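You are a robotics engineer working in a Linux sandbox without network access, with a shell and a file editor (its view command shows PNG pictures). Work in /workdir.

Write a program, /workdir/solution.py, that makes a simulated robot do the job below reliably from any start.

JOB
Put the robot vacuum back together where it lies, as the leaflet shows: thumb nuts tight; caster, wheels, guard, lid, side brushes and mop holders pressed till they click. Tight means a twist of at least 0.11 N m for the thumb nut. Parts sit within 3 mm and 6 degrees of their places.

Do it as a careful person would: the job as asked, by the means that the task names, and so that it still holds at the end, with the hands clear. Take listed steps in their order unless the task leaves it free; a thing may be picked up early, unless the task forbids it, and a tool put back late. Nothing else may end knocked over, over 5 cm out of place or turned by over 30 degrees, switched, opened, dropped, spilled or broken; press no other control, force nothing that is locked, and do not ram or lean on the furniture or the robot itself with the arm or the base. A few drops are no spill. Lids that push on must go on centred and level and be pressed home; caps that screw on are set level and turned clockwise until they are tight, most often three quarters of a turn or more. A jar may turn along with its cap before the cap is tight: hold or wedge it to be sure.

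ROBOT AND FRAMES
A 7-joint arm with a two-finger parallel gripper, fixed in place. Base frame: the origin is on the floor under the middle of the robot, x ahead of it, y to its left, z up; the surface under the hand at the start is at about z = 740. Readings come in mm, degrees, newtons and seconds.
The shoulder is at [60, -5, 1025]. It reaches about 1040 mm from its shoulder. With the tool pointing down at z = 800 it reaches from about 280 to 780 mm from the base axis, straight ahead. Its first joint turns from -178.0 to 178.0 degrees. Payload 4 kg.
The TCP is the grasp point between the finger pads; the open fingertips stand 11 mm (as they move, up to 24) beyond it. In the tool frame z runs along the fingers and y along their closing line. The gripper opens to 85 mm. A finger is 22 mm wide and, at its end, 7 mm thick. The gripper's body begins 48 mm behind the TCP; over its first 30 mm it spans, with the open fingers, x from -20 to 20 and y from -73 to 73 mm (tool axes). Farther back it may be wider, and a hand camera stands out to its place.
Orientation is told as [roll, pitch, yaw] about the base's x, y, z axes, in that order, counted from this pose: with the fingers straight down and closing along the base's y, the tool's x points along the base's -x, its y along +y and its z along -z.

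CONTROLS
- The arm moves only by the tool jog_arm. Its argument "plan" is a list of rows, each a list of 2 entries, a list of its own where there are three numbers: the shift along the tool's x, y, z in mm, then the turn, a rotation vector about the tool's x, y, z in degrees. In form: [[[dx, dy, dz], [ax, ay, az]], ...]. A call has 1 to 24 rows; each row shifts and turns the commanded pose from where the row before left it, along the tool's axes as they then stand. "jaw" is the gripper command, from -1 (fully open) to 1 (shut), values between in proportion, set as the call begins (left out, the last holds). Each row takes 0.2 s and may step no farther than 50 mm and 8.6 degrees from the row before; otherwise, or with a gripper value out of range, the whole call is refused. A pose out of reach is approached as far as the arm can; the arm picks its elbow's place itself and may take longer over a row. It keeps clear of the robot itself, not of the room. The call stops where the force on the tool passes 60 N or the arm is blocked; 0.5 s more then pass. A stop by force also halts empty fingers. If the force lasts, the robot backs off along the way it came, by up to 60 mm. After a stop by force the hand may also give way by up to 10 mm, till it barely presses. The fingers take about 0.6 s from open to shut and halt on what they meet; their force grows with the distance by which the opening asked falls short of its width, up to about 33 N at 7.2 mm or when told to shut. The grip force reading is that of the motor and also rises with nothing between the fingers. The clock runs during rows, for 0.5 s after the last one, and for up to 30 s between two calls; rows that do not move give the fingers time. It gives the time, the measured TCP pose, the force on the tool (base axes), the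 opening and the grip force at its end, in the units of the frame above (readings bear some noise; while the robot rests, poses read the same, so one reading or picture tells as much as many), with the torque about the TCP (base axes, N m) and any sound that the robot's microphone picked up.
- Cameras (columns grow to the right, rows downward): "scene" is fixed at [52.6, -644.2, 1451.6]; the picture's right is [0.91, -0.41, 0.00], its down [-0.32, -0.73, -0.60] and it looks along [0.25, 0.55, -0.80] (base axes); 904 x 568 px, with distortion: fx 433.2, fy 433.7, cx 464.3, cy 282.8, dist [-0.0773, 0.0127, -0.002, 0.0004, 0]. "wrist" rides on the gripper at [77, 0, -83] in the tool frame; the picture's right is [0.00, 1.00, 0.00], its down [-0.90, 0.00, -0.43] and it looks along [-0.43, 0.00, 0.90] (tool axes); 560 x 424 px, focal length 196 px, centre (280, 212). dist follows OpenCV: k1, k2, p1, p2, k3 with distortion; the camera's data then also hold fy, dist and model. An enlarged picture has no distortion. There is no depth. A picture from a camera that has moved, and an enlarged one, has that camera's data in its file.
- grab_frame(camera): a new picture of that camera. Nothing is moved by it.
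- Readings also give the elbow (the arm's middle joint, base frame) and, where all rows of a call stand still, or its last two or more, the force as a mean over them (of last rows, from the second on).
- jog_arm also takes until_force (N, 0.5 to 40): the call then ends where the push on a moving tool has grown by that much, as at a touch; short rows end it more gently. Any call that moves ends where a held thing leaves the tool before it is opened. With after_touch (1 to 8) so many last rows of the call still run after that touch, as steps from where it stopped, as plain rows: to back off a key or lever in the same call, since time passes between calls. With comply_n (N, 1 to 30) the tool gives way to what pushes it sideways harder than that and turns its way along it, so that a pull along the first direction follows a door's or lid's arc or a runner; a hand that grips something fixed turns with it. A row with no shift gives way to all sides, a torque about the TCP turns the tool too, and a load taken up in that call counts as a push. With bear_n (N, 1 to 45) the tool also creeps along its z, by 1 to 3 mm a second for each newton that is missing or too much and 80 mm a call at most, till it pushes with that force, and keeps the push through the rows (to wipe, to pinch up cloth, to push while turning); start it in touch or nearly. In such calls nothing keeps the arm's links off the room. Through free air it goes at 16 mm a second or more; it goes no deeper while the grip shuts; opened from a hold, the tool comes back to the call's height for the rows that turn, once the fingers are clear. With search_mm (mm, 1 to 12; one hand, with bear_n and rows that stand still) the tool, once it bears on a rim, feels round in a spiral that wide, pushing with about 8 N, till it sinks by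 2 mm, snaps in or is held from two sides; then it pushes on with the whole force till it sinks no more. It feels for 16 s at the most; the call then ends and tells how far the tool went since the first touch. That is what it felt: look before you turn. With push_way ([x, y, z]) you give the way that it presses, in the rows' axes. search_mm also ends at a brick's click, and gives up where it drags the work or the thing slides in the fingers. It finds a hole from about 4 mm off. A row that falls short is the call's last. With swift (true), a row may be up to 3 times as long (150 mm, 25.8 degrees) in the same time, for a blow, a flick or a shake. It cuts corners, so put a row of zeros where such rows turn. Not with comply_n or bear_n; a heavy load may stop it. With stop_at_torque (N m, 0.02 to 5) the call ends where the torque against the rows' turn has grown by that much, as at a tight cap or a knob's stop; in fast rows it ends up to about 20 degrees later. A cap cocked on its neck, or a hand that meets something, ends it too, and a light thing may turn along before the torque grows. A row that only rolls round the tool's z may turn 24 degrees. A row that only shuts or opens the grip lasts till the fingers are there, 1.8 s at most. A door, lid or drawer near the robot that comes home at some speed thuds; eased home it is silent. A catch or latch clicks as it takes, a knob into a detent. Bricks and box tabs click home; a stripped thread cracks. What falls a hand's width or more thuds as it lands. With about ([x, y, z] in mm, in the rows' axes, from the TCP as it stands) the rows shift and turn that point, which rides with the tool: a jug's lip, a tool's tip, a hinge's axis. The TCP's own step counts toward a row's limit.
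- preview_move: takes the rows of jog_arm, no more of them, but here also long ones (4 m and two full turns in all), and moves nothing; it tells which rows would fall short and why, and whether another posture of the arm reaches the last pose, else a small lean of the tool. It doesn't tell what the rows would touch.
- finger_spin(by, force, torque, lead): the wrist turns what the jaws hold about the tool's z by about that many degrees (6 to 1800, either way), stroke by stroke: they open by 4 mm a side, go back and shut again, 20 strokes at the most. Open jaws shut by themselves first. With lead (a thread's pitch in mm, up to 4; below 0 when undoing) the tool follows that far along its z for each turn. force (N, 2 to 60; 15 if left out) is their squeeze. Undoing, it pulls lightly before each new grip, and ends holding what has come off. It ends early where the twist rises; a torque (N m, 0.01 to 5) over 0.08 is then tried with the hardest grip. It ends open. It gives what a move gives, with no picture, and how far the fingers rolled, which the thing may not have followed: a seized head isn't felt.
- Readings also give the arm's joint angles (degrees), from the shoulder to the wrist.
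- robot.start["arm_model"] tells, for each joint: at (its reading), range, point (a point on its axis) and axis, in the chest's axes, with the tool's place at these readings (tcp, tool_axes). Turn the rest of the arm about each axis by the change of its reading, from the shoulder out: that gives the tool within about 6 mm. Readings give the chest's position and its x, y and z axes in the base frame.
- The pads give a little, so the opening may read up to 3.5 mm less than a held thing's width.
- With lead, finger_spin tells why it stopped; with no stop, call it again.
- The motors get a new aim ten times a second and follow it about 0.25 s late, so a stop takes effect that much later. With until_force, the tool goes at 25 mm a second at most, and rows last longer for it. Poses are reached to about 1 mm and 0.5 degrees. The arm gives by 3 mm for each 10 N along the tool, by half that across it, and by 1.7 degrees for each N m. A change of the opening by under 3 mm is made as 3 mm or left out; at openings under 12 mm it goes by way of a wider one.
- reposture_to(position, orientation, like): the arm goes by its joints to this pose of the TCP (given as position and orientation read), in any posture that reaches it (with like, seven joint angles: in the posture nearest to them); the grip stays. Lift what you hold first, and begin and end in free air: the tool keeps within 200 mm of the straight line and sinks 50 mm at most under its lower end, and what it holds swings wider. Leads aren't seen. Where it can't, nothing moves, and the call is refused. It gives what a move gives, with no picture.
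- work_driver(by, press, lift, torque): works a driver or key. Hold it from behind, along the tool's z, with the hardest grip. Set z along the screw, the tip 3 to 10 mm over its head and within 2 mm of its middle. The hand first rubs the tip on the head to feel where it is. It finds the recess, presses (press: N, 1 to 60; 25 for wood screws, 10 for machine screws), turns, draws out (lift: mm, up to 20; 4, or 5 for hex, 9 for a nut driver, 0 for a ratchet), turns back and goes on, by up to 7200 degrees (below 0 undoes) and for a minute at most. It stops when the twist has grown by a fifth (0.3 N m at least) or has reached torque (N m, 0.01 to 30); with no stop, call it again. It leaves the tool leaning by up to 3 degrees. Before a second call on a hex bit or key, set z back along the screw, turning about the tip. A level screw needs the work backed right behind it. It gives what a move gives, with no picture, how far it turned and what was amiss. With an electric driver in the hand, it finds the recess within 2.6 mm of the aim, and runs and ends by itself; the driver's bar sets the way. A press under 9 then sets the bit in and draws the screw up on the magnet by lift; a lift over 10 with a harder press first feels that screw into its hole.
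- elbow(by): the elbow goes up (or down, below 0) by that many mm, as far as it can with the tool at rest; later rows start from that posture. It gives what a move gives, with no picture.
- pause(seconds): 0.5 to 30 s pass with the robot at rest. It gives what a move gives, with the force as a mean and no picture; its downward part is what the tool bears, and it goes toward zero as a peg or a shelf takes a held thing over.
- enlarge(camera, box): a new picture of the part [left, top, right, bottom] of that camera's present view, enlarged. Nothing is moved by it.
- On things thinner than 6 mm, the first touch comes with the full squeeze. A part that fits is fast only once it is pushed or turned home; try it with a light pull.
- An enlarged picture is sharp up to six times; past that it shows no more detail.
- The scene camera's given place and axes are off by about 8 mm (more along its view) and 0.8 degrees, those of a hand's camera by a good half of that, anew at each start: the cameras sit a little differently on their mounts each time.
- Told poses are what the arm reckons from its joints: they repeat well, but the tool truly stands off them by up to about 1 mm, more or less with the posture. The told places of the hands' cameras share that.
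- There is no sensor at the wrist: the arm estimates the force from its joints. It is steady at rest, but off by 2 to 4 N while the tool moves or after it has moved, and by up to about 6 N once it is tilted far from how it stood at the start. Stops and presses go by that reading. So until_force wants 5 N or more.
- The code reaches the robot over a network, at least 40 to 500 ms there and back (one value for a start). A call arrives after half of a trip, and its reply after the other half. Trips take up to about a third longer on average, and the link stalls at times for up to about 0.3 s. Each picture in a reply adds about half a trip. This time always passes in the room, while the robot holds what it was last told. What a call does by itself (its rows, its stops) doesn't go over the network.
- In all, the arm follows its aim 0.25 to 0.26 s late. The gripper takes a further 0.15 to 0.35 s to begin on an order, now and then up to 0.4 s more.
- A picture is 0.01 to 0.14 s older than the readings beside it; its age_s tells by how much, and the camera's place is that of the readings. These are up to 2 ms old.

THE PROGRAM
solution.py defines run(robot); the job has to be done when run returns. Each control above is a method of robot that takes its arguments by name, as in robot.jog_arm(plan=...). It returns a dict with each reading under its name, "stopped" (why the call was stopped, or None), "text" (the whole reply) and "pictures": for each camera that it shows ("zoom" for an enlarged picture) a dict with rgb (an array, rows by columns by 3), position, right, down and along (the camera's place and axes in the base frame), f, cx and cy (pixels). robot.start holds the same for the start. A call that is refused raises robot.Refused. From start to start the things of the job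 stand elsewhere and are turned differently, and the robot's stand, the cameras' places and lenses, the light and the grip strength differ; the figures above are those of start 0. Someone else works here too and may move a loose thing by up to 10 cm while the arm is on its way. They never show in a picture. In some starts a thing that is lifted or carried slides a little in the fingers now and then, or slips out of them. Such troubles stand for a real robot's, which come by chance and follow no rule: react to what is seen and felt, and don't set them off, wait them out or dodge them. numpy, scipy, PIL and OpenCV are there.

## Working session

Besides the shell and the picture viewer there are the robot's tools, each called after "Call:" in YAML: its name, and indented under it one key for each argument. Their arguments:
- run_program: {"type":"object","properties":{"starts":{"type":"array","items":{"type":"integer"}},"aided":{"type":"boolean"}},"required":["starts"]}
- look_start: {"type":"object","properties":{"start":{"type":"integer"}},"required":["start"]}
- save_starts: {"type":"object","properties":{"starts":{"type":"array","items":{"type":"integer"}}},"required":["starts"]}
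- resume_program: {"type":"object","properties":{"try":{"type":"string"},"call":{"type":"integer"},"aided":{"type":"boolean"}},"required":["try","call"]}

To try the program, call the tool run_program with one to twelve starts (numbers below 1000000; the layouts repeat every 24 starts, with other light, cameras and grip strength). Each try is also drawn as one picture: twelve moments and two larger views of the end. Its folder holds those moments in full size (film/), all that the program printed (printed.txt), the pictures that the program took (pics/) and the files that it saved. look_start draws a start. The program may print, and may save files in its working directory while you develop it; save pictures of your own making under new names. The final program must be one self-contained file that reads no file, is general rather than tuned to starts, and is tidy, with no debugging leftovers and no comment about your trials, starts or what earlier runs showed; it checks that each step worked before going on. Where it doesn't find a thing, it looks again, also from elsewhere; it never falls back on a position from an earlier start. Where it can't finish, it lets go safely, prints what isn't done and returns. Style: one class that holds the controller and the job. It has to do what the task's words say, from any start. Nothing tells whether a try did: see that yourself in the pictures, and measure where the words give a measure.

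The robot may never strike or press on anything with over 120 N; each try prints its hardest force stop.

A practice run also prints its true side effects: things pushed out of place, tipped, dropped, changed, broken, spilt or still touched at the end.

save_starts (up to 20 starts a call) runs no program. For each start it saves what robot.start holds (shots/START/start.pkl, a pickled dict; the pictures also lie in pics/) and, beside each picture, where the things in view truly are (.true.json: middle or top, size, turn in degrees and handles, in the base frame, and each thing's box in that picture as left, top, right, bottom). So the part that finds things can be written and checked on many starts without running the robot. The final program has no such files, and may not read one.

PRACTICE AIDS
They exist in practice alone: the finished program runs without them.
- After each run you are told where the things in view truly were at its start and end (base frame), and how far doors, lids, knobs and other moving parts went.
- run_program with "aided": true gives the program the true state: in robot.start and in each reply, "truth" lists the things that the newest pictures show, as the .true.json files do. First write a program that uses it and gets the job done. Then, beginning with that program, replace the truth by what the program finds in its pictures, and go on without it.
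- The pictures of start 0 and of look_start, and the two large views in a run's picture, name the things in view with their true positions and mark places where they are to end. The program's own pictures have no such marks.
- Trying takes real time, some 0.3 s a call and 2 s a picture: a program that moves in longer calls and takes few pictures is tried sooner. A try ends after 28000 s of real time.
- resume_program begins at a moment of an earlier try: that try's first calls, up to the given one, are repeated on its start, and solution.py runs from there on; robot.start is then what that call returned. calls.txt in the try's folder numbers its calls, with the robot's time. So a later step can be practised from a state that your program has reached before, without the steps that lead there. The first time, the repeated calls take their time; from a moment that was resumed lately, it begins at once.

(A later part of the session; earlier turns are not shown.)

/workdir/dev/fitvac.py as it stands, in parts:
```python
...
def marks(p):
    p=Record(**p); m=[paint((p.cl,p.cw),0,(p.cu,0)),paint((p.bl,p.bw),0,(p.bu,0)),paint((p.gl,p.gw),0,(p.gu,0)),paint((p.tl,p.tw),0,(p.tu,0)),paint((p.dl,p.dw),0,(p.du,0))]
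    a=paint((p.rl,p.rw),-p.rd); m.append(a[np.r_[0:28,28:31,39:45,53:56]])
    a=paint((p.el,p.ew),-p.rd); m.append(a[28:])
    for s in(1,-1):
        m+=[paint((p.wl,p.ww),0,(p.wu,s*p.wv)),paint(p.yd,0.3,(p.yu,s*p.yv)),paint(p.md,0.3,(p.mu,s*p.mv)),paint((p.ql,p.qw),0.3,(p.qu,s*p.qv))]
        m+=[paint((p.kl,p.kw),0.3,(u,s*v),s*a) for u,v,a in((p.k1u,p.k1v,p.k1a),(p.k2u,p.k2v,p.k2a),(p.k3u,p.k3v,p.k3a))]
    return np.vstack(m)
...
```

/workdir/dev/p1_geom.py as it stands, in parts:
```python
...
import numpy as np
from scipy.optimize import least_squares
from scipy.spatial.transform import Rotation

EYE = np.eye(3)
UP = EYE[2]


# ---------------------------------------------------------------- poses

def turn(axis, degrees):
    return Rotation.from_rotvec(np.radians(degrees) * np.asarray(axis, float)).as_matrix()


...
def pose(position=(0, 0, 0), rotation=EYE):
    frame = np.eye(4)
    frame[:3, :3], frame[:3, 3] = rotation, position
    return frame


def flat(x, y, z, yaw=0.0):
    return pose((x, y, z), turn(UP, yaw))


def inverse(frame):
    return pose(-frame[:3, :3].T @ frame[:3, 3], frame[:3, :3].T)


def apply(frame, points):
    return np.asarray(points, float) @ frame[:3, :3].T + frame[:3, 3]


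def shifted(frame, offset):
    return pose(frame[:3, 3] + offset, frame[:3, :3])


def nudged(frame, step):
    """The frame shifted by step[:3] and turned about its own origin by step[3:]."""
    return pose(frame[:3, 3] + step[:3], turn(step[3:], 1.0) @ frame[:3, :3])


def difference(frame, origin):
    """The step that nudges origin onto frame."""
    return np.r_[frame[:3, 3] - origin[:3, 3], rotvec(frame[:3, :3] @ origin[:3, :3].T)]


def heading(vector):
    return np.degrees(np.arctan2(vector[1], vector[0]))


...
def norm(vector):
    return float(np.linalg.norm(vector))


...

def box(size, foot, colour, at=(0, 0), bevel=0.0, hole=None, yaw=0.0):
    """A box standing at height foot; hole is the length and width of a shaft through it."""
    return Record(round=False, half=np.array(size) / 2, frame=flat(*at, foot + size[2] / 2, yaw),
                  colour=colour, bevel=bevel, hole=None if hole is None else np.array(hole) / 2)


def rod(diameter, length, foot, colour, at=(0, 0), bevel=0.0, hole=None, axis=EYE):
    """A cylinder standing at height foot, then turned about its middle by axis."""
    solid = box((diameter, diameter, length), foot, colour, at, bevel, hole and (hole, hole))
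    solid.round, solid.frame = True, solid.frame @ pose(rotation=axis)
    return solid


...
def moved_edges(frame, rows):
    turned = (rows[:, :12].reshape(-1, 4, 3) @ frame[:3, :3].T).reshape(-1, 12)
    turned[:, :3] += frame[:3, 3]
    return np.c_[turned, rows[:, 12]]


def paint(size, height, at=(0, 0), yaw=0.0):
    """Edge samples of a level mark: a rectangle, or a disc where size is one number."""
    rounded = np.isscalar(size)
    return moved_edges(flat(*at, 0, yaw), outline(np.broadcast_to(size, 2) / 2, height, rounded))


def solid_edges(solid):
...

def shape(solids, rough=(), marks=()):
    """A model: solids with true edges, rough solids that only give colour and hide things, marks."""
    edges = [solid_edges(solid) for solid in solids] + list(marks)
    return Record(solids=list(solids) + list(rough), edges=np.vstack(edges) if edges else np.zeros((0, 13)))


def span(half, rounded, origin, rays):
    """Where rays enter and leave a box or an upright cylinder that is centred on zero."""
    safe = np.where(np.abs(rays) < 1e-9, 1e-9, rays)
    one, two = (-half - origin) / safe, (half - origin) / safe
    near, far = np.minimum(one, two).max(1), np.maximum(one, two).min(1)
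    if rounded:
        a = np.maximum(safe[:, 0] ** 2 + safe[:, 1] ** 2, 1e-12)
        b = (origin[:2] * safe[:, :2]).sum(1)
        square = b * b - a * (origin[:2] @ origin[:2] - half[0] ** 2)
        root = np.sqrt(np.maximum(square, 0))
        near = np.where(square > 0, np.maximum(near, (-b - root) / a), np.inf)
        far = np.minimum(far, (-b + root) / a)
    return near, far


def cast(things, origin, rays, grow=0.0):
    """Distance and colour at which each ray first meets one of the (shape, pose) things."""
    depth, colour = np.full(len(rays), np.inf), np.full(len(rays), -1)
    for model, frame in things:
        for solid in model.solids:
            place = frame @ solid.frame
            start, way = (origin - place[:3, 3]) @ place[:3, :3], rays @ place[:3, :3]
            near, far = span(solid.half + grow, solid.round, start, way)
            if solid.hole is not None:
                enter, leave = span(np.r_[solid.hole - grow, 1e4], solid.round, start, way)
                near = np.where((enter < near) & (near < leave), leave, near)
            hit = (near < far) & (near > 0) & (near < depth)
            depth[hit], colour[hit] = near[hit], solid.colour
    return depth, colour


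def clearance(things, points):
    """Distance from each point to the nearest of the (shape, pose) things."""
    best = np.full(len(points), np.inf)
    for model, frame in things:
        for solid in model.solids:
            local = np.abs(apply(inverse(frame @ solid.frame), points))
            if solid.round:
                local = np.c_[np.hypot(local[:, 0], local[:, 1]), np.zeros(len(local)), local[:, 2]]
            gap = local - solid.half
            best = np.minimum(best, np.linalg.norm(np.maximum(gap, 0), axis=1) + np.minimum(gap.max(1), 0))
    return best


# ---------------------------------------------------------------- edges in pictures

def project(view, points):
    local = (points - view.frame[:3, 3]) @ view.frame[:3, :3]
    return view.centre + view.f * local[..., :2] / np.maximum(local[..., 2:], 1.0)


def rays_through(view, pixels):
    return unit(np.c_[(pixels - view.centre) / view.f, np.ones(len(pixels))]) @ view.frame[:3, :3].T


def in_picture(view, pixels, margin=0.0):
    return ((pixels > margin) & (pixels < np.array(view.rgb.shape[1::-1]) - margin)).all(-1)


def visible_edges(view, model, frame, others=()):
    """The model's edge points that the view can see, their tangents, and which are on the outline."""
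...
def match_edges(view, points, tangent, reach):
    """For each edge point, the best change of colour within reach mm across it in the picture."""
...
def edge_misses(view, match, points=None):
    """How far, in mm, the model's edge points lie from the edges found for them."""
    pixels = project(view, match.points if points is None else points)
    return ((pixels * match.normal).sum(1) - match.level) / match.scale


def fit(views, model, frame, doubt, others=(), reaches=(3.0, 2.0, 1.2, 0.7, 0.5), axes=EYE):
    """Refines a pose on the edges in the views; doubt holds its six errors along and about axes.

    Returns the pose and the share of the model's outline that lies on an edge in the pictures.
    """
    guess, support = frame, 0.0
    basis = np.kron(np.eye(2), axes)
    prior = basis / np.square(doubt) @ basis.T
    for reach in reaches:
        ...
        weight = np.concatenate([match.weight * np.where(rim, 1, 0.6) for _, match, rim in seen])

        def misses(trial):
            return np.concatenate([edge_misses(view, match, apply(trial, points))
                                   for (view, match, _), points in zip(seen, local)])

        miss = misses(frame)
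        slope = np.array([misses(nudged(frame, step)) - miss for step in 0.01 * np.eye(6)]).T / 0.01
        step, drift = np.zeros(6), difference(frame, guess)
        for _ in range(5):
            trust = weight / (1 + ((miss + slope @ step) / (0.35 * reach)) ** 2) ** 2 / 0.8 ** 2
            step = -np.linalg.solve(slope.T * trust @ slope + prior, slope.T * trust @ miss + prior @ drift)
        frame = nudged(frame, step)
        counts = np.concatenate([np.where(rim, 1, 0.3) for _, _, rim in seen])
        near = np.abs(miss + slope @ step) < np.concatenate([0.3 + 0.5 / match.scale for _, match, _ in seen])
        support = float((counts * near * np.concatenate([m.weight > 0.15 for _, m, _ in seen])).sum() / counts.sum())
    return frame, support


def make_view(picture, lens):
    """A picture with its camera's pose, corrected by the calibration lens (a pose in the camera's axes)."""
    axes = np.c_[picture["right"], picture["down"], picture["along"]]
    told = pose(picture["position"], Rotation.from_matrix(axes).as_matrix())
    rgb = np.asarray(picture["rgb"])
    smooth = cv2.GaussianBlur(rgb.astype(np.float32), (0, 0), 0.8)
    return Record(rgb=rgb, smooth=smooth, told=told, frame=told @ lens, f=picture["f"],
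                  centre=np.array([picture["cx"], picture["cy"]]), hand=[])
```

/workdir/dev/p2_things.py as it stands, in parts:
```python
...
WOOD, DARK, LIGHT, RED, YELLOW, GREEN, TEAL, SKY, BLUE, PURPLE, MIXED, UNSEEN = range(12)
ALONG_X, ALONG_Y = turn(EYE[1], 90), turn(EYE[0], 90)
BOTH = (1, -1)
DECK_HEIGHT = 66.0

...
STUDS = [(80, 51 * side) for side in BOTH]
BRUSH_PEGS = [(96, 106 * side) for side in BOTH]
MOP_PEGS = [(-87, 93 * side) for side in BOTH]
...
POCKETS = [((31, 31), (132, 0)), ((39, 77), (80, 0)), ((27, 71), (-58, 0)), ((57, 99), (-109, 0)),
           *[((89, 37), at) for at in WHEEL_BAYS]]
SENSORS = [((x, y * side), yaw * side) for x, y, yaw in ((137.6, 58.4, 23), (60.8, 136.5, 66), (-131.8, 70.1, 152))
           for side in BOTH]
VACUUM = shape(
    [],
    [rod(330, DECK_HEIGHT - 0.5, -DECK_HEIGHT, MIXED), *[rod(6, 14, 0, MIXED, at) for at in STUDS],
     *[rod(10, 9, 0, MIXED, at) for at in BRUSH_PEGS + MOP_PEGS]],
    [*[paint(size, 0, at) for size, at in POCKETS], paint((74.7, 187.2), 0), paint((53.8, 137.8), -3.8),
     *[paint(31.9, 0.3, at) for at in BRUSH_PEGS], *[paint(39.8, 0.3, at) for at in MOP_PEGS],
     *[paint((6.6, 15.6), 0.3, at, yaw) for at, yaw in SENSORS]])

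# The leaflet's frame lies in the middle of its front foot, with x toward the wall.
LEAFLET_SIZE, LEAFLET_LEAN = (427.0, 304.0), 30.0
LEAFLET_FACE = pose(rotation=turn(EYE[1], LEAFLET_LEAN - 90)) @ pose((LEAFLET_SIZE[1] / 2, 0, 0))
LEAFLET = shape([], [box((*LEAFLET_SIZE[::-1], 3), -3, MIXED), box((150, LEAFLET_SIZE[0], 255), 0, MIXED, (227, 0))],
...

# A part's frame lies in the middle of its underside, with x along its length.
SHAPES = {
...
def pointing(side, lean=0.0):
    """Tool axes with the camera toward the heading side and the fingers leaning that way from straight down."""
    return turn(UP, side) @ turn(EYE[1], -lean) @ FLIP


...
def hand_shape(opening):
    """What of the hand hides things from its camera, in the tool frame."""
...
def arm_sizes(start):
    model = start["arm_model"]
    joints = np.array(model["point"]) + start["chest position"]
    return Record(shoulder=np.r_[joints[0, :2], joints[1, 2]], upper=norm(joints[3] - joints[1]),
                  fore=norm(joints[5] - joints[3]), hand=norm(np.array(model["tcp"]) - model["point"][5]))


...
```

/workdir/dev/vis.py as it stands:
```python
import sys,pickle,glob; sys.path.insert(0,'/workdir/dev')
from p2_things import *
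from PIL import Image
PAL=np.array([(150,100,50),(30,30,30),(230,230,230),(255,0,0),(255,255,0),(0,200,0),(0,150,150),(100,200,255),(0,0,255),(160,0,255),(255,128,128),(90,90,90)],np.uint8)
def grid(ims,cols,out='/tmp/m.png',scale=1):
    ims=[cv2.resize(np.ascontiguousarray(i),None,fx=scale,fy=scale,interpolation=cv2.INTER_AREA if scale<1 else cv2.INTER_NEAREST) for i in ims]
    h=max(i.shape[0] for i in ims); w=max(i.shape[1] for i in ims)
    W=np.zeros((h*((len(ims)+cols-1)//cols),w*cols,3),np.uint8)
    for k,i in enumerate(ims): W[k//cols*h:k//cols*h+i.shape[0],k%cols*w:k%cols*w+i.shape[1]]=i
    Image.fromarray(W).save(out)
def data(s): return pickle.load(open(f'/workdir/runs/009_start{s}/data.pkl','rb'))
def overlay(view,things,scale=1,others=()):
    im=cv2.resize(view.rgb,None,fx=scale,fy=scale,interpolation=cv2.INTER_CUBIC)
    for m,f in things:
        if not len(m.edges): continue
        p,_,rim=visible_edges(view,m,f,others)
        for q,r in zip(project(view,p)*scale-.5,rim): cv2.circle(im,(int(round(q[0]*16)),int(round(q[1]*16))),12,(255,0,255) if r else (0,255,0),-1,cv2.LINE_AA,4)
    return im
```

```bash
cd /workdir; python3 - <<'E'
import re
s=open('dev/p1_geom.py').read()
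old=s[s.index('def shape(solids'):s.index('def span(')]
new='''def shape(solids, rough=(), marks=()):
    """A model: solids with true edges, rough solids that only give colour and hide things, marks."""
    edges = [solid_edges(solid) for solid in solids] + list(marks) + [np.zeros((0, 13))]
    solids = [*solids, *rough]
    hull = np.vstack([apply(solid.frame, solid.half * (RING if solid.round else CORNERS)) for solid in solids])
    middle = (hull.min(0) + hull.max(0)) / 2
    return Record(solids=solids, edges=np.vstack(edges), hull=hull, middle=middle,
                  radius=1.04 * np.linalg.norm(hull - middle, axis=1).max())


'''
s=s.replace(old,new)
s=s.replace('''UP = EYE[2]
''','''UP = EYE[2]
BOTH = (1, -1)
CORNERS = np.array([(x, y, z) for x in BOTH for y in BOTH for z in BOTH])
RING = np.array([(np.cos(angle), np.sin(angle), z) for angle in np.arange(12) * np.pi / 6 for z in BOTH])
''')
old=s[s.index('def cast('):s.index('def clearance(')]
new='''def cast(things, origin, rays, grow=0.0):
    """Distance and colour at which each ray first meets one of the (shape, pose) things."""
    depth, colour = np.full(len(rays), np.inf), np.full(len(rays), -1)
    for model, frame in things:
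        line = apply(frame, model.middle) - origin
        chosen = np.flatnonzero(line @ line - (rays @ line) ** 2 < (model.radius + 2 * abs(grow)) ** 2)
        for solid in model.solids if len(chosen) else ():
            place = frame @ solid.frame
            start, way = (origin - place[:3, 3]) @ place[:3, :3], rays[chosen] @ place[:3, :3]
            near, far = span(solid.half + grow, solid.round, start, way)
            if solid.hole is not None:
                enter, leave = span(np.r_[np.maximum(solid.hole - grow, 0), 1e4], solid.round, start, way)
                near = np.where((enter < near) & (near < leave), leave, near)
            hit = (near < far) & (near > 0) & (near < depth[chosen])
            depth[chosen[hit]], colour[chosen[hit]] = near[hit], solid.colour
    return depth, colour


'''
s=s.replace(old,new)
s=s.replace('''    near, far = np.minimum(one, two).max(1), np.maximum(one, two).min(1)
''','''    near, far = np.maximum.reduce(list(np.minimum(one, two).T)), np.minimum.reduce(list(np.maximum(one, two).T))
''')
old=s[s.index('def clearance('):s.index('# ---------------------------------------------------------------- edges in pictures')]
new='''def clearance(things, points, enough=80.0):
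    """Distance from each point to the nearest of the (shape, pose) things, up to enough."""
    best = np.full(len(points), enough)
    for model, frame in things:
        chosen = np.flatnonzero(np.linalg.norm(points - apply(frame, model.middle), axis=1) < model.radius + enough)
        for solid in model.solids if len(chosen) else ():
            local = np.abs(apply(inverse(frame @ solid.frame), points[chosen]))
            if solid.round:
                local = np.c_[np.hypot(local[:, 0], local[:, 1]), np.zeros(len(local)), local[:, 2]]
            gap = local - solid.half
            outside = np.linalg.norm(np.maximum(gap, 0), axis=1) + np.minimum(gap.max(1), 0)
            if solid.hole is not None:
                outside = np.maximum(outside, (solid.hole - local[:, :2]).min(1))
            best[chosen] = np.minimum(best[chosen], outside)
    return best


'''
s=s.replace(old,new)
s=s[:s.index('def make_view(')].rstrip()+'\n'
open('dev/p1_geom.py','w').write(s)

s=open('dev/p2_things.py').read()
s=s.replace('BOTH = (1, -1)\n','')
old=s[s.index('VACUUM = shape('):s.index("# The leaflet's frame")]
new='''VACUUM = shape(
    [],
    [rod(330, DECK_HEIGHT - 0.5, -DECK_HEIGHT, LIGHT), *[rod(6, 14, 0, MIXED, at) for at in STUDS],
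     *[rod(10, 9, 0, MIXED, at) for at in BRUSH_PEGS + MOP_PEGS],
     *[box((*size, 0.2), -0.4, DARK, at) for size, at in [*POCKETS, ((54, 138), (0, 0))]],
     *[rod(32, 0.2, -0.4, YELLOW, at) for at in BRUSH_PEGS], *[rod(40, 0.2, -0.4, TEAL, at) for at in MOP_PEGS]],
    [*[paint(size, 0, at) for size, at in POCKETS], paint((74.7, 187.2), 0),
     *[paint(31.9, 0.3, at) for at in BRUSH_PEGS], *[paint(39.8, 0.3, at) for at in MOP_PEGS],
     *[paint((6.6, 15.6), 0.3, at, yaw) for at, yaw in SENSORS]])

'''
s=s.replace(old,new)
old=s[s.index('LEAFLET_SIZE, LEAFLET_LEAN'):s.index("# A part's frame")]
new='''LEAFLET_FACE = pose(rotation=turn(EYE[1], -60)) @ pose((152, 0, 0))
LEAFLET = shape([], [box((304, 427, 1), -1, LIGHT, base=LEAFLET_FACE),
                     box((304, 427, 1), -1, MIXED, base=flat(304, 0, 0, 180) @ LEAFLET_FACE)],
                [moved_edges(LEAFLET_FACE, paint((304, 427), 0))])

'''
s=s.replace(old,new)
open('dev/p2_things.py','w').write(s)
s=open('dev/p1_geom.py').read()
s=s.replace('''def box(size, foot, colour, at=(0, 0), bevel=0.0, hole=None, yaw=0.0):
    """A box standing at height foot; hole is the length and width of a shaft through it."""
    return Record(round=False, half=np.array(size) / 2, frame=flat(*at, foot + size[2] / 2, yaw),''','''def box(size, foot, colour, at=(0, 0), bevel=0.0, hole=None, yaw=0.0, base=np.eye(4)):
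    """A box standing at height foot over base; hole is the length and width of a shaft through it."""
    return Record(round=False, half=np.array(size) / 2, frame=base @ flat(*at, foot + size[2] / 2, yaw),''')
open('dev/p1_geom.py','w').write(s)
E
cat > dev/p3_sight.py <<'E'
from p2_things import *  #DEV


# ---------------------------------------------------------------- colours in pictures

HUES = ((10, RED), (44, WOOD), (75, YELLOW), (160, GREEN), (194, TEAL), (212, SKY), (243, BLUE), (310, PURPLE),
        (361, RED))
DECK_TINT = np.array([0.95, 1.0, 1.07])


def colours(smooth, balance):
    """Each pixel's colour class; balance holds the gains that make grey things grey."""
    rgb = cv2.GaussianBlur(smooth, (0, 0), 0.6) * balance.astype(np.float32)
    hue, saturation, value = cv2.split(cv2.cvtColor(rgb, cv2.COLOR_RGB2HSV))
    limits, names = np.array(HUES).T
    classes = names[np.searchsorted(limits, hue)]
    green, blue = rgb[..., 1], rgb[..., 2]
    classes[(classes == WOOD) & (hue > 31) & (green - blue > 0.32 * (green + blue + 6))] = YELLOW
    grey = saturation * value < 0.24 * value + 4
    classes[grey] = np.where(value > 105, LIGHT, DARK)[grey]
    return classes.astype(np.uint8)


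def make_view(picture, lens, balance):
    """A picture with its camera's pose, corrected by the calibration lens (a pose in the camera's axes)."""
    axes = np.c_[picture["right"], picture["down"], picture["along"]]
    told = pose(picture["position"], Rotation.from_matrix(axes).as_matrix())
    rgb = np.asarray(picture["rgb"])
    smooth = cv2.GaussianBlur(rgb.astype(np.float32), (0, 0), 0.8)
    return Record(rgb=rgb, smooth=smooth, classes=colours(smooth, balance), told=told, frame=told @ lens,
                  f=picture["f"], centre=np.array([picture["cx"], picture["cy"]]), hand=[])


def sample(view, image, points, outside=UNSEEN):
    """What an image of the view's size holds at these points of the room."""
    pixels = project(view, points)
    seen = in_picture(view, pixels)
    column, row = np.moveaxis(np.where(seen[..., None], pixels, 0).astype(int), -1, 0)
    return np.where(seen.reshape(seen.shape + (1,) * (image.ndim - 2)), image[row, column], outside)


def on_plane(view, pixels, height):
    rays = rays_through(view, np.reshape(pixels, (-1, 2)))
    return view.frame[:3, 3] + rays * ((height - view.frame[2, 3]) / np.minimum(rays[:, 2], -0.02))[:, None]


def sketch(view, point, cell, known, grow=3.0):
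    """A coarse copy of the view with cells of about that many mm at point; known things are blanked as MIXED."""
    eye = view.frame[:3, 3]
    scale = view.f / ((point - eye) @ view.frame[:3, 2])
    stride = max(1, int(round(cell * scale)))
    classes = view.classes[stride // 2::stride, stride // 2::stride].copy()
    coarse = Record(classes=classes, rgb=classes, frame=view.frame, f=view.f / stride, cell=stride / scale,
                    centre=(view.centre - stride // 2 - 0.5) / stride + 0.5)
    coarse.pixels = np.indices(classes.shape)[::-1].reshape(2, -1).T + 0.5
    classes.flat[cast([*known, *view.hand], eye, rays_through(coarse, coarse.pixels), grow)[1] >= 0] = MIXED
    return coarse


def overlap(coarse, model, frame, search):
    """Slides a thing's picture by up to search mm to where it explains most of a sketch.

    Returns its pose there, the area that it explains, and that area as a share of its own.
    """
    middle = apply(frame, model.middle)
    outline_pixels = project(coarse, apply(frame, model.hull))
    rim, reach = int(7 / coarse.cell) + 2, int(search / coarse.cell) + 1
    size = np.array(coarse.classes.shape[::-1])
    low = np.clip(outline_pixels.min(0), -size, size).astype(int) - rim
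    columns, rows = np.clip(outline_pixels.max(0), 0, 2 * size).astype(int) + rim - low
    pixels = np.indices((rows, columns))[::-1].reshape(2, -1).T + low + 0.5
    drawn = cast([(model, frame)], coarse.frame[:3, 3], rays_through(coarse, pixels))[1].reshape(rows, columns)
    area = np.count_nonzero((drawn >= 0) & (drawn != MIXED))
    if area == 0:
        return frame, 0.0, 0.0
    seen = cv2.warpAffine(coarse.classes, np.c_[np.eye(2), reach - low], (int(columns + 2 * reach), int(rows + 2 * reach)),
                          flags=cv2.INTER_NEAREST, borderValue=UNSEEN)
    inner, outer = (cv2.dilate(np.uint8(drawn >= 0), np.ones((2 * k + 1, 2 * k + 1), np.uint8)) for k in (1, rim))
    bare, blank = seen == WOOD, seen == MIXED
    layers = [(-0.5 * ~(bare | blank), outer - inner)]
    layers += [(np.select([seen == colour, blank, bare], [1, 0, -1], -0.3), drawn == colour)
               for colour in set(np.unique(drawn)) - {-1, MIXED}]
    gain = sum(cv2.matchTemplate(np.float32(worth), np.float32(mask), cv2.TM_CCORR) for worth, mask in layers)
    row, column = np.unravel_index(cv2.GaussianBlur(gain, (0, 0), 0.7).argmax(), gain.shape)
    moved = on_plane(coarse, project(coarse, middle) + (column - reach, row - reach), middle[2])[0]
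    return shifted(frame, moved - middle), float(gain[row, column]) * coarse.cell ** 2, float(gain[row, column]) / area


def best_overlap(coarse, model, frames, search, step):
    """The best of these poses after sliding, refined in its turn about the vertical within step degrees."""
    best = max((overlap(coarse, model, frame, search) for frame in frames), key=lambda result: result[1])
    for share in (0.5, 0.25) if best[2] > 0.15 else ():
        turns = [nudged(best[0], np.r_[0, 0, 0, 0, 0, side * share * step]) for side in ((0, 1, -1) if step else (0,))]
        best = max((overlap(coarse, model, frame, search * share) for frame in turns), key=lambda result: result[1])
    return best


def resting(model, rotation, point):
    """The pose in which the model lies on the level of point with its middle over it."""
    return pose(point - np.r_[(rotation @ model.middle)[:2], (model.hull @ rotation[2]).min()], rotation)


def calibrate(views, frame):
    """The lens correction and the vacuum's pose that best explain all views, and the mean miss in mm."""
    def place(numbers):
        lens = nudged(np.eye(4), numbers[:6])
        for view, slip in zip(views, numbers[10:].reshape(-1, 6)):
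            view.frame = nudged(view.told @ lens, slip)
        return lens, flat(*numbers[6:10])

    first = np.r_[np.zeros(6), frame[:3, 3], heading(frame[:3, 0]), np.zeros(6 * len(views))]
    doubt = np.r_[5, 5, 5, 0.6, 0.6, 0.6, 20, 20, 20, 5, np.tile([0.3, 0.3, 0.3, 0.04, 0.04, 0.04], len(views))]
    numbers = first
    for reach in (9, 6, 4, 2.5, 1.5, 1, 0.7):
        frame = place(numbers)[1]
        matches = [match_edges(view, *visible_edges(view, VACUUM, frame, view.hand)[:2], reach) for view in views]
        local = [apply(inverse(frame), match.points) for match in matches]
        weight = np.concatenate([match.weight for match in matches])

        def misses(trial):
            placed = place(trial)[1]
            return np.concatenate([edge_misses(view, match, apply(placed, points))
                                   for view, match, points in zip(views, matches, local)])

        miss = misses(numbers)
        slope = np.array([misses(numbers + step) - miss for step in 0.01 * np.eye(len(numbers))]).T / 0.01
        numbers = numbers + robust_step(miss, slope, weight, reach, np.diag(doubt ** -2.0), numbers - first)
    return *place(numbers), float(np.median(np.abs(misses(numbers))[weight > 0.2]))
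E
python3 - <<'E'
s=open('/workdir/dev/p1_geom.py').read()
old=s[s.index('        step, drift = np.zeros(6)'):s.index('        frame = nudged(frame, step)\n        counts')]
s=s.replace(old,'        step = robust_step(miss, slope, weight, reach, prior, difference(frame, guess))\n')
s=s.replace('def fit(views','''def robust_step(miss, slope, weight, reach, prior, drift):
    """The least-squares step for linearised misses that pays little heed to the stray ones."""
    step = np.zeros(len(drift))
    for _ in range(5):
        trust = weight / (1 + ((miss + slope @ step) / (0.35 * reach)) ** 2) ** 2 / 0.8 ** 2
        step = -np.linalg.solve(slope.T * trust @ slope + prior, slope.T * trust @ miss + prior @ drift)
    return step


def fit(views''')
s=s.replace("from scipy.optimize import least_squares\n","")
open('/workdir/dev/p1_geom.py','w').write(s)
E
sed -i 's/from p2_things import \*/from p3_sight import */' dev/vis.py
cat > /tmp/a.py <<'E'
import sys,time; sys.path.insert(0,'/workdir/dev')
from vis import *
np.set_printoptions(suppress=True,precision=2,linewidth=150)
ims=[]
def toolof(st): return pose(st['position'],Rotation.from_euler('xyz',st['orientation'],degrees=True).as_matrix()@np.diag([-1.,1,-1]))
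out={}
for s in (1,4,6,7,17,21):
    D=data(s); t0=time.time(); bal=np.array([1.05,1,.95]); I=np.eye(4)
    V=[t for t in D['truth'] if 'vacuum' in t['name']][0]
    v=make_view(D['first'],I,bal); v.hand=[(hand_shape(85),pose((430,0,1130),pointing(0,10)))]
    P=np.array([480,0,740.]); c=sketch(v,P,5,[])
    F,g,sh=best_overlap(c,VACUUM,[flat(480,0,806,y) for y in range(0,360,12)],400,12)
    print(s,F[:3,3],heading(F[:3,0]),sh,V['centre'],V['yaw']+90,time.time()-t0)
    ims.append(PAL[v.classes]//2+overlay(v,[(VACUUM,F)])//2)
    vs=[make_view(p,I,bal) for p,_ in D['cal']]
    for w,(p,T) in zip(vs,D['cal']): w.hand=[(hand_shape(85),T)]
    c=sketch(vs[0],F[:3,3],3,[]); F,g,sh=best_overlap(c,VACUUM,[F],60,8); print('  ',F[:3,3],heading(F[:3,0]),sh)
    lens,F,m=calibrate(vs,F); print('  ',difference(lens,I),F[:3,3],heading(F[:3,0]),m,time.time()-t0)
    out[s]=(lens,F)
pickle.dump(out,open('/tmp/cal.pkl','wb'))
grid(ims,3)
E
python3 /tmp/a.py
```

```text
1 [584.33  16.95 806.  ] 0.0 0.8360107768610936 [580.0, 20.0, 780.0] 0.0 0.40123438835144043
   [581.03  16.82 806.  ] 0.0 0.8063030886732204
   [-1.47 -1.54  8.43 -0.32 -0.24  0.28] [579.79  20.   806.05] -0.01863799870646968 0.14371659051796057 0.9636237621307373
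4 [568.69 212.69 806.  ] 3.0000000000000004 0.7296029615203731 [567.0, 210.0, 780.0] 1.0 0.38080358505249023
   [568.69 212.69 806.  ] 1.0000000000000007 0.7402841653657768
   [ 1.81  1.1   8.52 -0.01  0.1   0.03] [566.58 209.3  806.02] 1.0178432016492704 0.10524664306198944 0.9199891090393066
6 [584.24 -78.63 806.  ] -87.00000000000001 0.740434577231932 [588.0, -74.0, 780.0] -88.0 0.3934807777404785
   [584.24 -78.63 806.  ] -89.0 0.7090455519006909
   [-4.45  1.16 -7.09  0.08  0.12  0.01] [588.16 -73.96 806.56] -88.45019637500543 0.14337734415067138 0.9725542068481445
7 [488.06 210.76 806.  ] 0.0 0.730849694761571 [487.0, 215.0, 780.0] 1.0 0.3694930076599121
   [486.51 213.83 806.  ] 0.0 0.6933937897984996
   [-0.73 -1.46 -8.47 -0.44 -0.13  0.28] [487.94 214.22 805.82] 0.36277432432924595 0.19845330772291567 0.9080994129180908
17 [504.77 -78.3  806.  ] 0.0 0.8314800459085051 [514.0, -75.0, 780.0] 0.0 0.36804938316345215
   [508.08 -78.83 806.  ] 0.0 0.7255441713411245
   [-0.18 -2.19 -1.09  0.33 -0.33 -0.04] [512.1  -76.08 807.42] 0.17408484209539224 0.11125808423548142 0.9111919403076172
21 [443.86 316.15 806.  ] -68.99999999999999 0.538919017715868 [389.0, -290.0, 780.0] -45.0 0.37425804138183594
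   [434.67 222.4  806.  ] -68.99999999999999 -0.3697708639899096Traceback (most recent call last):
  File "/tmp/a.py", line 18, in <module>
    lens,F,m=calibrate(vs,F); print('  ',difference(lens,I),F[:3,3],heading(F[:3,0]),m,time.time()-t0)
             ~~~~~~~~~^^^^^^
  File "/workdir/dev/p3_sight.py", line 116, in calibrate
    matches = [match_edges(view, *visible_edges(view, VACUUM, frame, view.hand)[:2], reach) for view in views]
               ~~~~~~~~~~~^^^^^^^^^^^^^^^^^^^^^^^^^^^^^^^^^^^^^^^^^^^^^^^^^^^^^^^^^^^^^^^^^
  File "/workdir/dev/p1_geom.py", line 251, in match_edges
    steps = np.arange(-int(limit.max()) - 2, int(limit.max()) + 3)
                           ~~~~~~~~~^^
    return umr_maximum(a, axis, None, out, keepdims, initial, where)
ValueError: zero-size array to reduction operation maximum which has no identity
```

View /tmp/m.png

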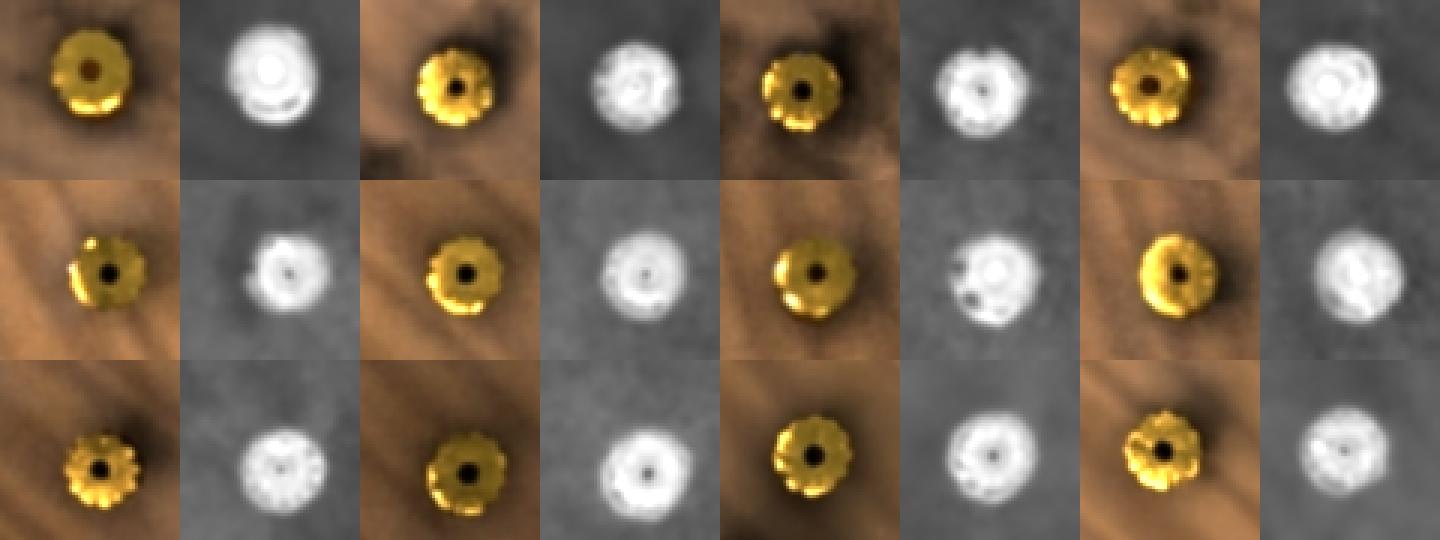

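```bash
cd /workdir; python3 - <<'E'
s=open('/workdir/dev/p3_sight.py').read()
old=s[s.index('    area = np.count_nonzero'):s.index('def best_overlap')]
new='''    areas = {colour: np.count_nonzero(drawn == colour) for colour in set(np.unique(drawn)) - {-1, MIXED}}
    if not areas:
        return frame, 0.0, 0.0
    weights = {colour: min(np.sqrt(max(areas.values()) / area), 3) for colour, area in areas.items()}
    seen = cv2.warpAffine(coarse.classes, np.c_[np.eye(2), reach - low], (int(columns + 2 * reach), int(rows + 2 * reach)),
                          flags=cv2.INTER_NEAREST, borderValue=UNSEEN)
    inner, outer = (cv2.dilate(np.uint8(drawn >= 0), np.ones((2 * k + 1, 2 * k + 1), np.uint8)) for k in (1, rim))
    bare, blank = seen == WOOD, seen == MIXED
    layers = [(-0.5 * ~(bare | blank), outer - inner)]
    layers += [(np.select([seen == colour, blank, bare], [1, 0, -1], -0.4), weight * (drawn == colour))
               for colour, weight in weights.items()]
    gain = sum(cv2.matchTemplate(np.float32(worth), np.float32(mask), cv2.TM_CCORR) for worth, mask in layers)
    row, column = np.unravel_index(cv2.GaussianBlur(gain, (0, 0), 0.7).argmax(), gain.shape)
    moved = on_plane(coarse, project(coarse, middle) + (column - reach, row - reach), middle[2])[0]
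    share = float(gain[row, column]) / sum(weights[colour] * area for colour, area in areas.items())
    return shifted(frame, moved - middle), share * sum(areas.values()) * coarse.cell ** 2, share


'''
s=s.replace(old,new)
old=s[s.index('def best_overlap'):s.index('def resting')]
new='''def best_overlap(coarse, model, frames, search, step):
    """The best of these poses after sliding, refined in its turn about the vertical within step degrees."""
    best = max((overlap(coarse, model, frame, search) for frame in frames), key=lambda result: result[2])
    for part in (0.5, 0.25) if best[2] > 0.1 else ():
        turns = [nudged(best[0], np.r_[0, 0, 0, 0, 0, side * part * step]) for side in ((0, 1, -1) if step else (0,))]
        best = max((overlap(coarse, model, frame, search * part) for frame in turns), key=lambda result: result[2])
    return best


'''
s=s.replace(old,new)
open('/workdir/dev/p3_sight.py','w').write(s)
s=open('/tmp/a.py').read()
s=s.replace("[flat(480,0,806,y) for y in range(0,360,12)],400,12)","[flat(480,k,806,y) for y in range(0,360,15) for k in(-300,0,300)],180,15)")
s=s.replace("    out[s]=","    print('   slips',np.array([difference(w.frame,w.told@lens) for w in vs]).round(2).tolist())\n    out[s]=")
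open('/tmp/a.py','w').write(s)
E
python3 /tmp/a.py
```

```text
1 [584.33  16.95 806.  ] 0.0 0.8264630584967456 [580.0, 20.0, 780.0] 0.0 1.0098693370819092
   [581.03  16.82 806.  ] 0.0 0.805167364197816
   [-1.47 -1.54  8.43 -0.32 -0.24  0.28] [579.79  20.   806.05] -0.01863799870646968 0.14371659051796057 1.591834306716919
   slips [[-0.02, 0.05, 0.04, 0.0, 0.01, 0.0], [0.04, 0.02, 0.06, 0.0, 0.0, 0.0], [-0.08, 0.05, 0.15, 0.01, 0.02, 0.0], [-0.11, 0.04, -0.05, 0.01, 0.01, 0.0], [0.12, -0.14, 0.01, -0.02, -0.0, -0.01], [0.05, -0.01, -0.22, 0.01, 0.01, -0.0]]
4 [569.19 217.17 806.  ] 0.0 0.7312166106226234 [567.0, 210.0, 780.0] 1.0 1.0214900970458984
   [567.45 212.75 806.  ] 2.0 0.7455825364944471
   [ 1.81  1.1   8.52 -0.01  0.1   0.03] [566.58 209.3  806.02] 1.0193347233241072 0.10527480246490536 1.5692079067230225
   slips [[0.09, 0.14, 0.16, 0.02, -0.01, -0.01], [-0.11, 0.04, -0.18, -0.0, -0.0, 0.0], [-0.09, -0.04, -0.05, -0.0, 0.01, 0.02], [0.12, 0.12, 0.0, 0.01, -0.02, -0.0], [-0.12, 0.06, 0.1, 0.01, -0.0, 0.01], [0.11, -0.32, -0.03, -0.03, -0.02, -0.03]]
6 [584.24 -78.63 806.  ] -90.00000000000001 0.7233246152825683 [588.0, -74.0, 780.0] -88.0 0.9923901557922363
   [587.54 -79.09 806.  ] -88.00000000000003 0.742404376049872
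   [-4.92  0.63 -6.42  0.09  0.08  0.02] [588.78 -73.39 805.82] -88.46339365463932 0.12352890878159811 1.555755376815796
   slips [[0.0, -0.03, -0.01, -0.0, 0.0, -0.01], [0.01, 0.09, 0.16, 0.01, 0.01, -0.0], [-0.02, 0.08, 0.14, 0.0, 0.01, -0.0], [0.09, -0.01, 0.02, -0.0, -0.01, 0.01], [0.04, -0.07, -0.11, -0.01, 0.01, 0.0], [-0.13, -0.07, -0.2, 0.0, 0.02, -0.0]]
7 [488.72 210.69 806.  ] 0.0 0.7334567007513394 [487.0, 215.0, 780.0] 1.0 1.03342866897583
   [487.16 213.76 806.  ] 0.0 0.7113459202989371
   [-0.73 -1.46 -8.47 -0.44 -0.13  0.28] [487.94 214.22 805.82] 0.362553353680935 0.19843936969645154 1.5833024978637695
   slips [[0.07, 0.09, 0.05, 0.02, -0.0, -0.0], [-0.12, 0.07, 0.11, 0.01, 0.02, 0.0], [0.02, 0.04, -0.06, 0.01, 0.01, 0.0], [0.04, -0.05, -0.09, -0.01, 0.0, -0.0], [-0.05, -0.01, -0.04, -0.0, 0.02, -0.01], [0.03, -0.15, 0.03, -0.01, 0.0, -0.0]]
17 [504.77 -78.3  806.  ] 0.0 0.835800695177441 [514.0, -75.0, 780.0] 0.0 1.062535047531128
   [508.08 -78.83 806.  ] 0.0 0.756544647745117
   [-0.18 -2.19 -1.09  0.33 -0.33 -0.04] [512.1  -76.08 807.42] 0.17408484209539224 0.11125808423548142 1.65474534034729
   slips [[0.01, 0.09, -0.28, 0.01, 0.0, -0.01], [0.36, -0.06, 0.01, -0.0, -0.03, 0.0], [-0.26, 0.35, -0.13, 0.04, 0.02, -0.0], [0.06, 0.11, 0.07, 0.01, -0.01, -0.0], [0.24, -0.44, 0.41, -0.04, -0.03, -0.02], [-0.41, -0.05, -0.09, -0.0, 0.03, 0.0]]
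21 [ 384.76 -294.65  806.  ] -45.00000000000002 0.7137940783985572 [389.0, -290.0, 780.0] -45.0 1.0526680946350098
   [ 389.32 -289.52  806.  ] -45.00000000000002 0.8251264877649155
   [ 4.17  0.62  6.    0.23 -0.44 -0.24] [ 388.69 -288.86  806.04] -45.15489917905773 0.08665888313595604 1.6199393272399902
   slips [[0.1, 0.15, 0.3, 0.03, -0.01, 0.0], [-0.03, -0.09, 0.07, 0.0, -0.01, 0.02], [-0.19, -0.1, -0.52, -0.0, 0.0, 0.04], [0.02, -0.05, 0.26, -0.0, -0.02, -0.01], [0.02, 0.21, -0.14, 0.03, -0.0, -0.01], [0.08, -0.13, 0.03, -0.01, -0.01, -0.02]]
```

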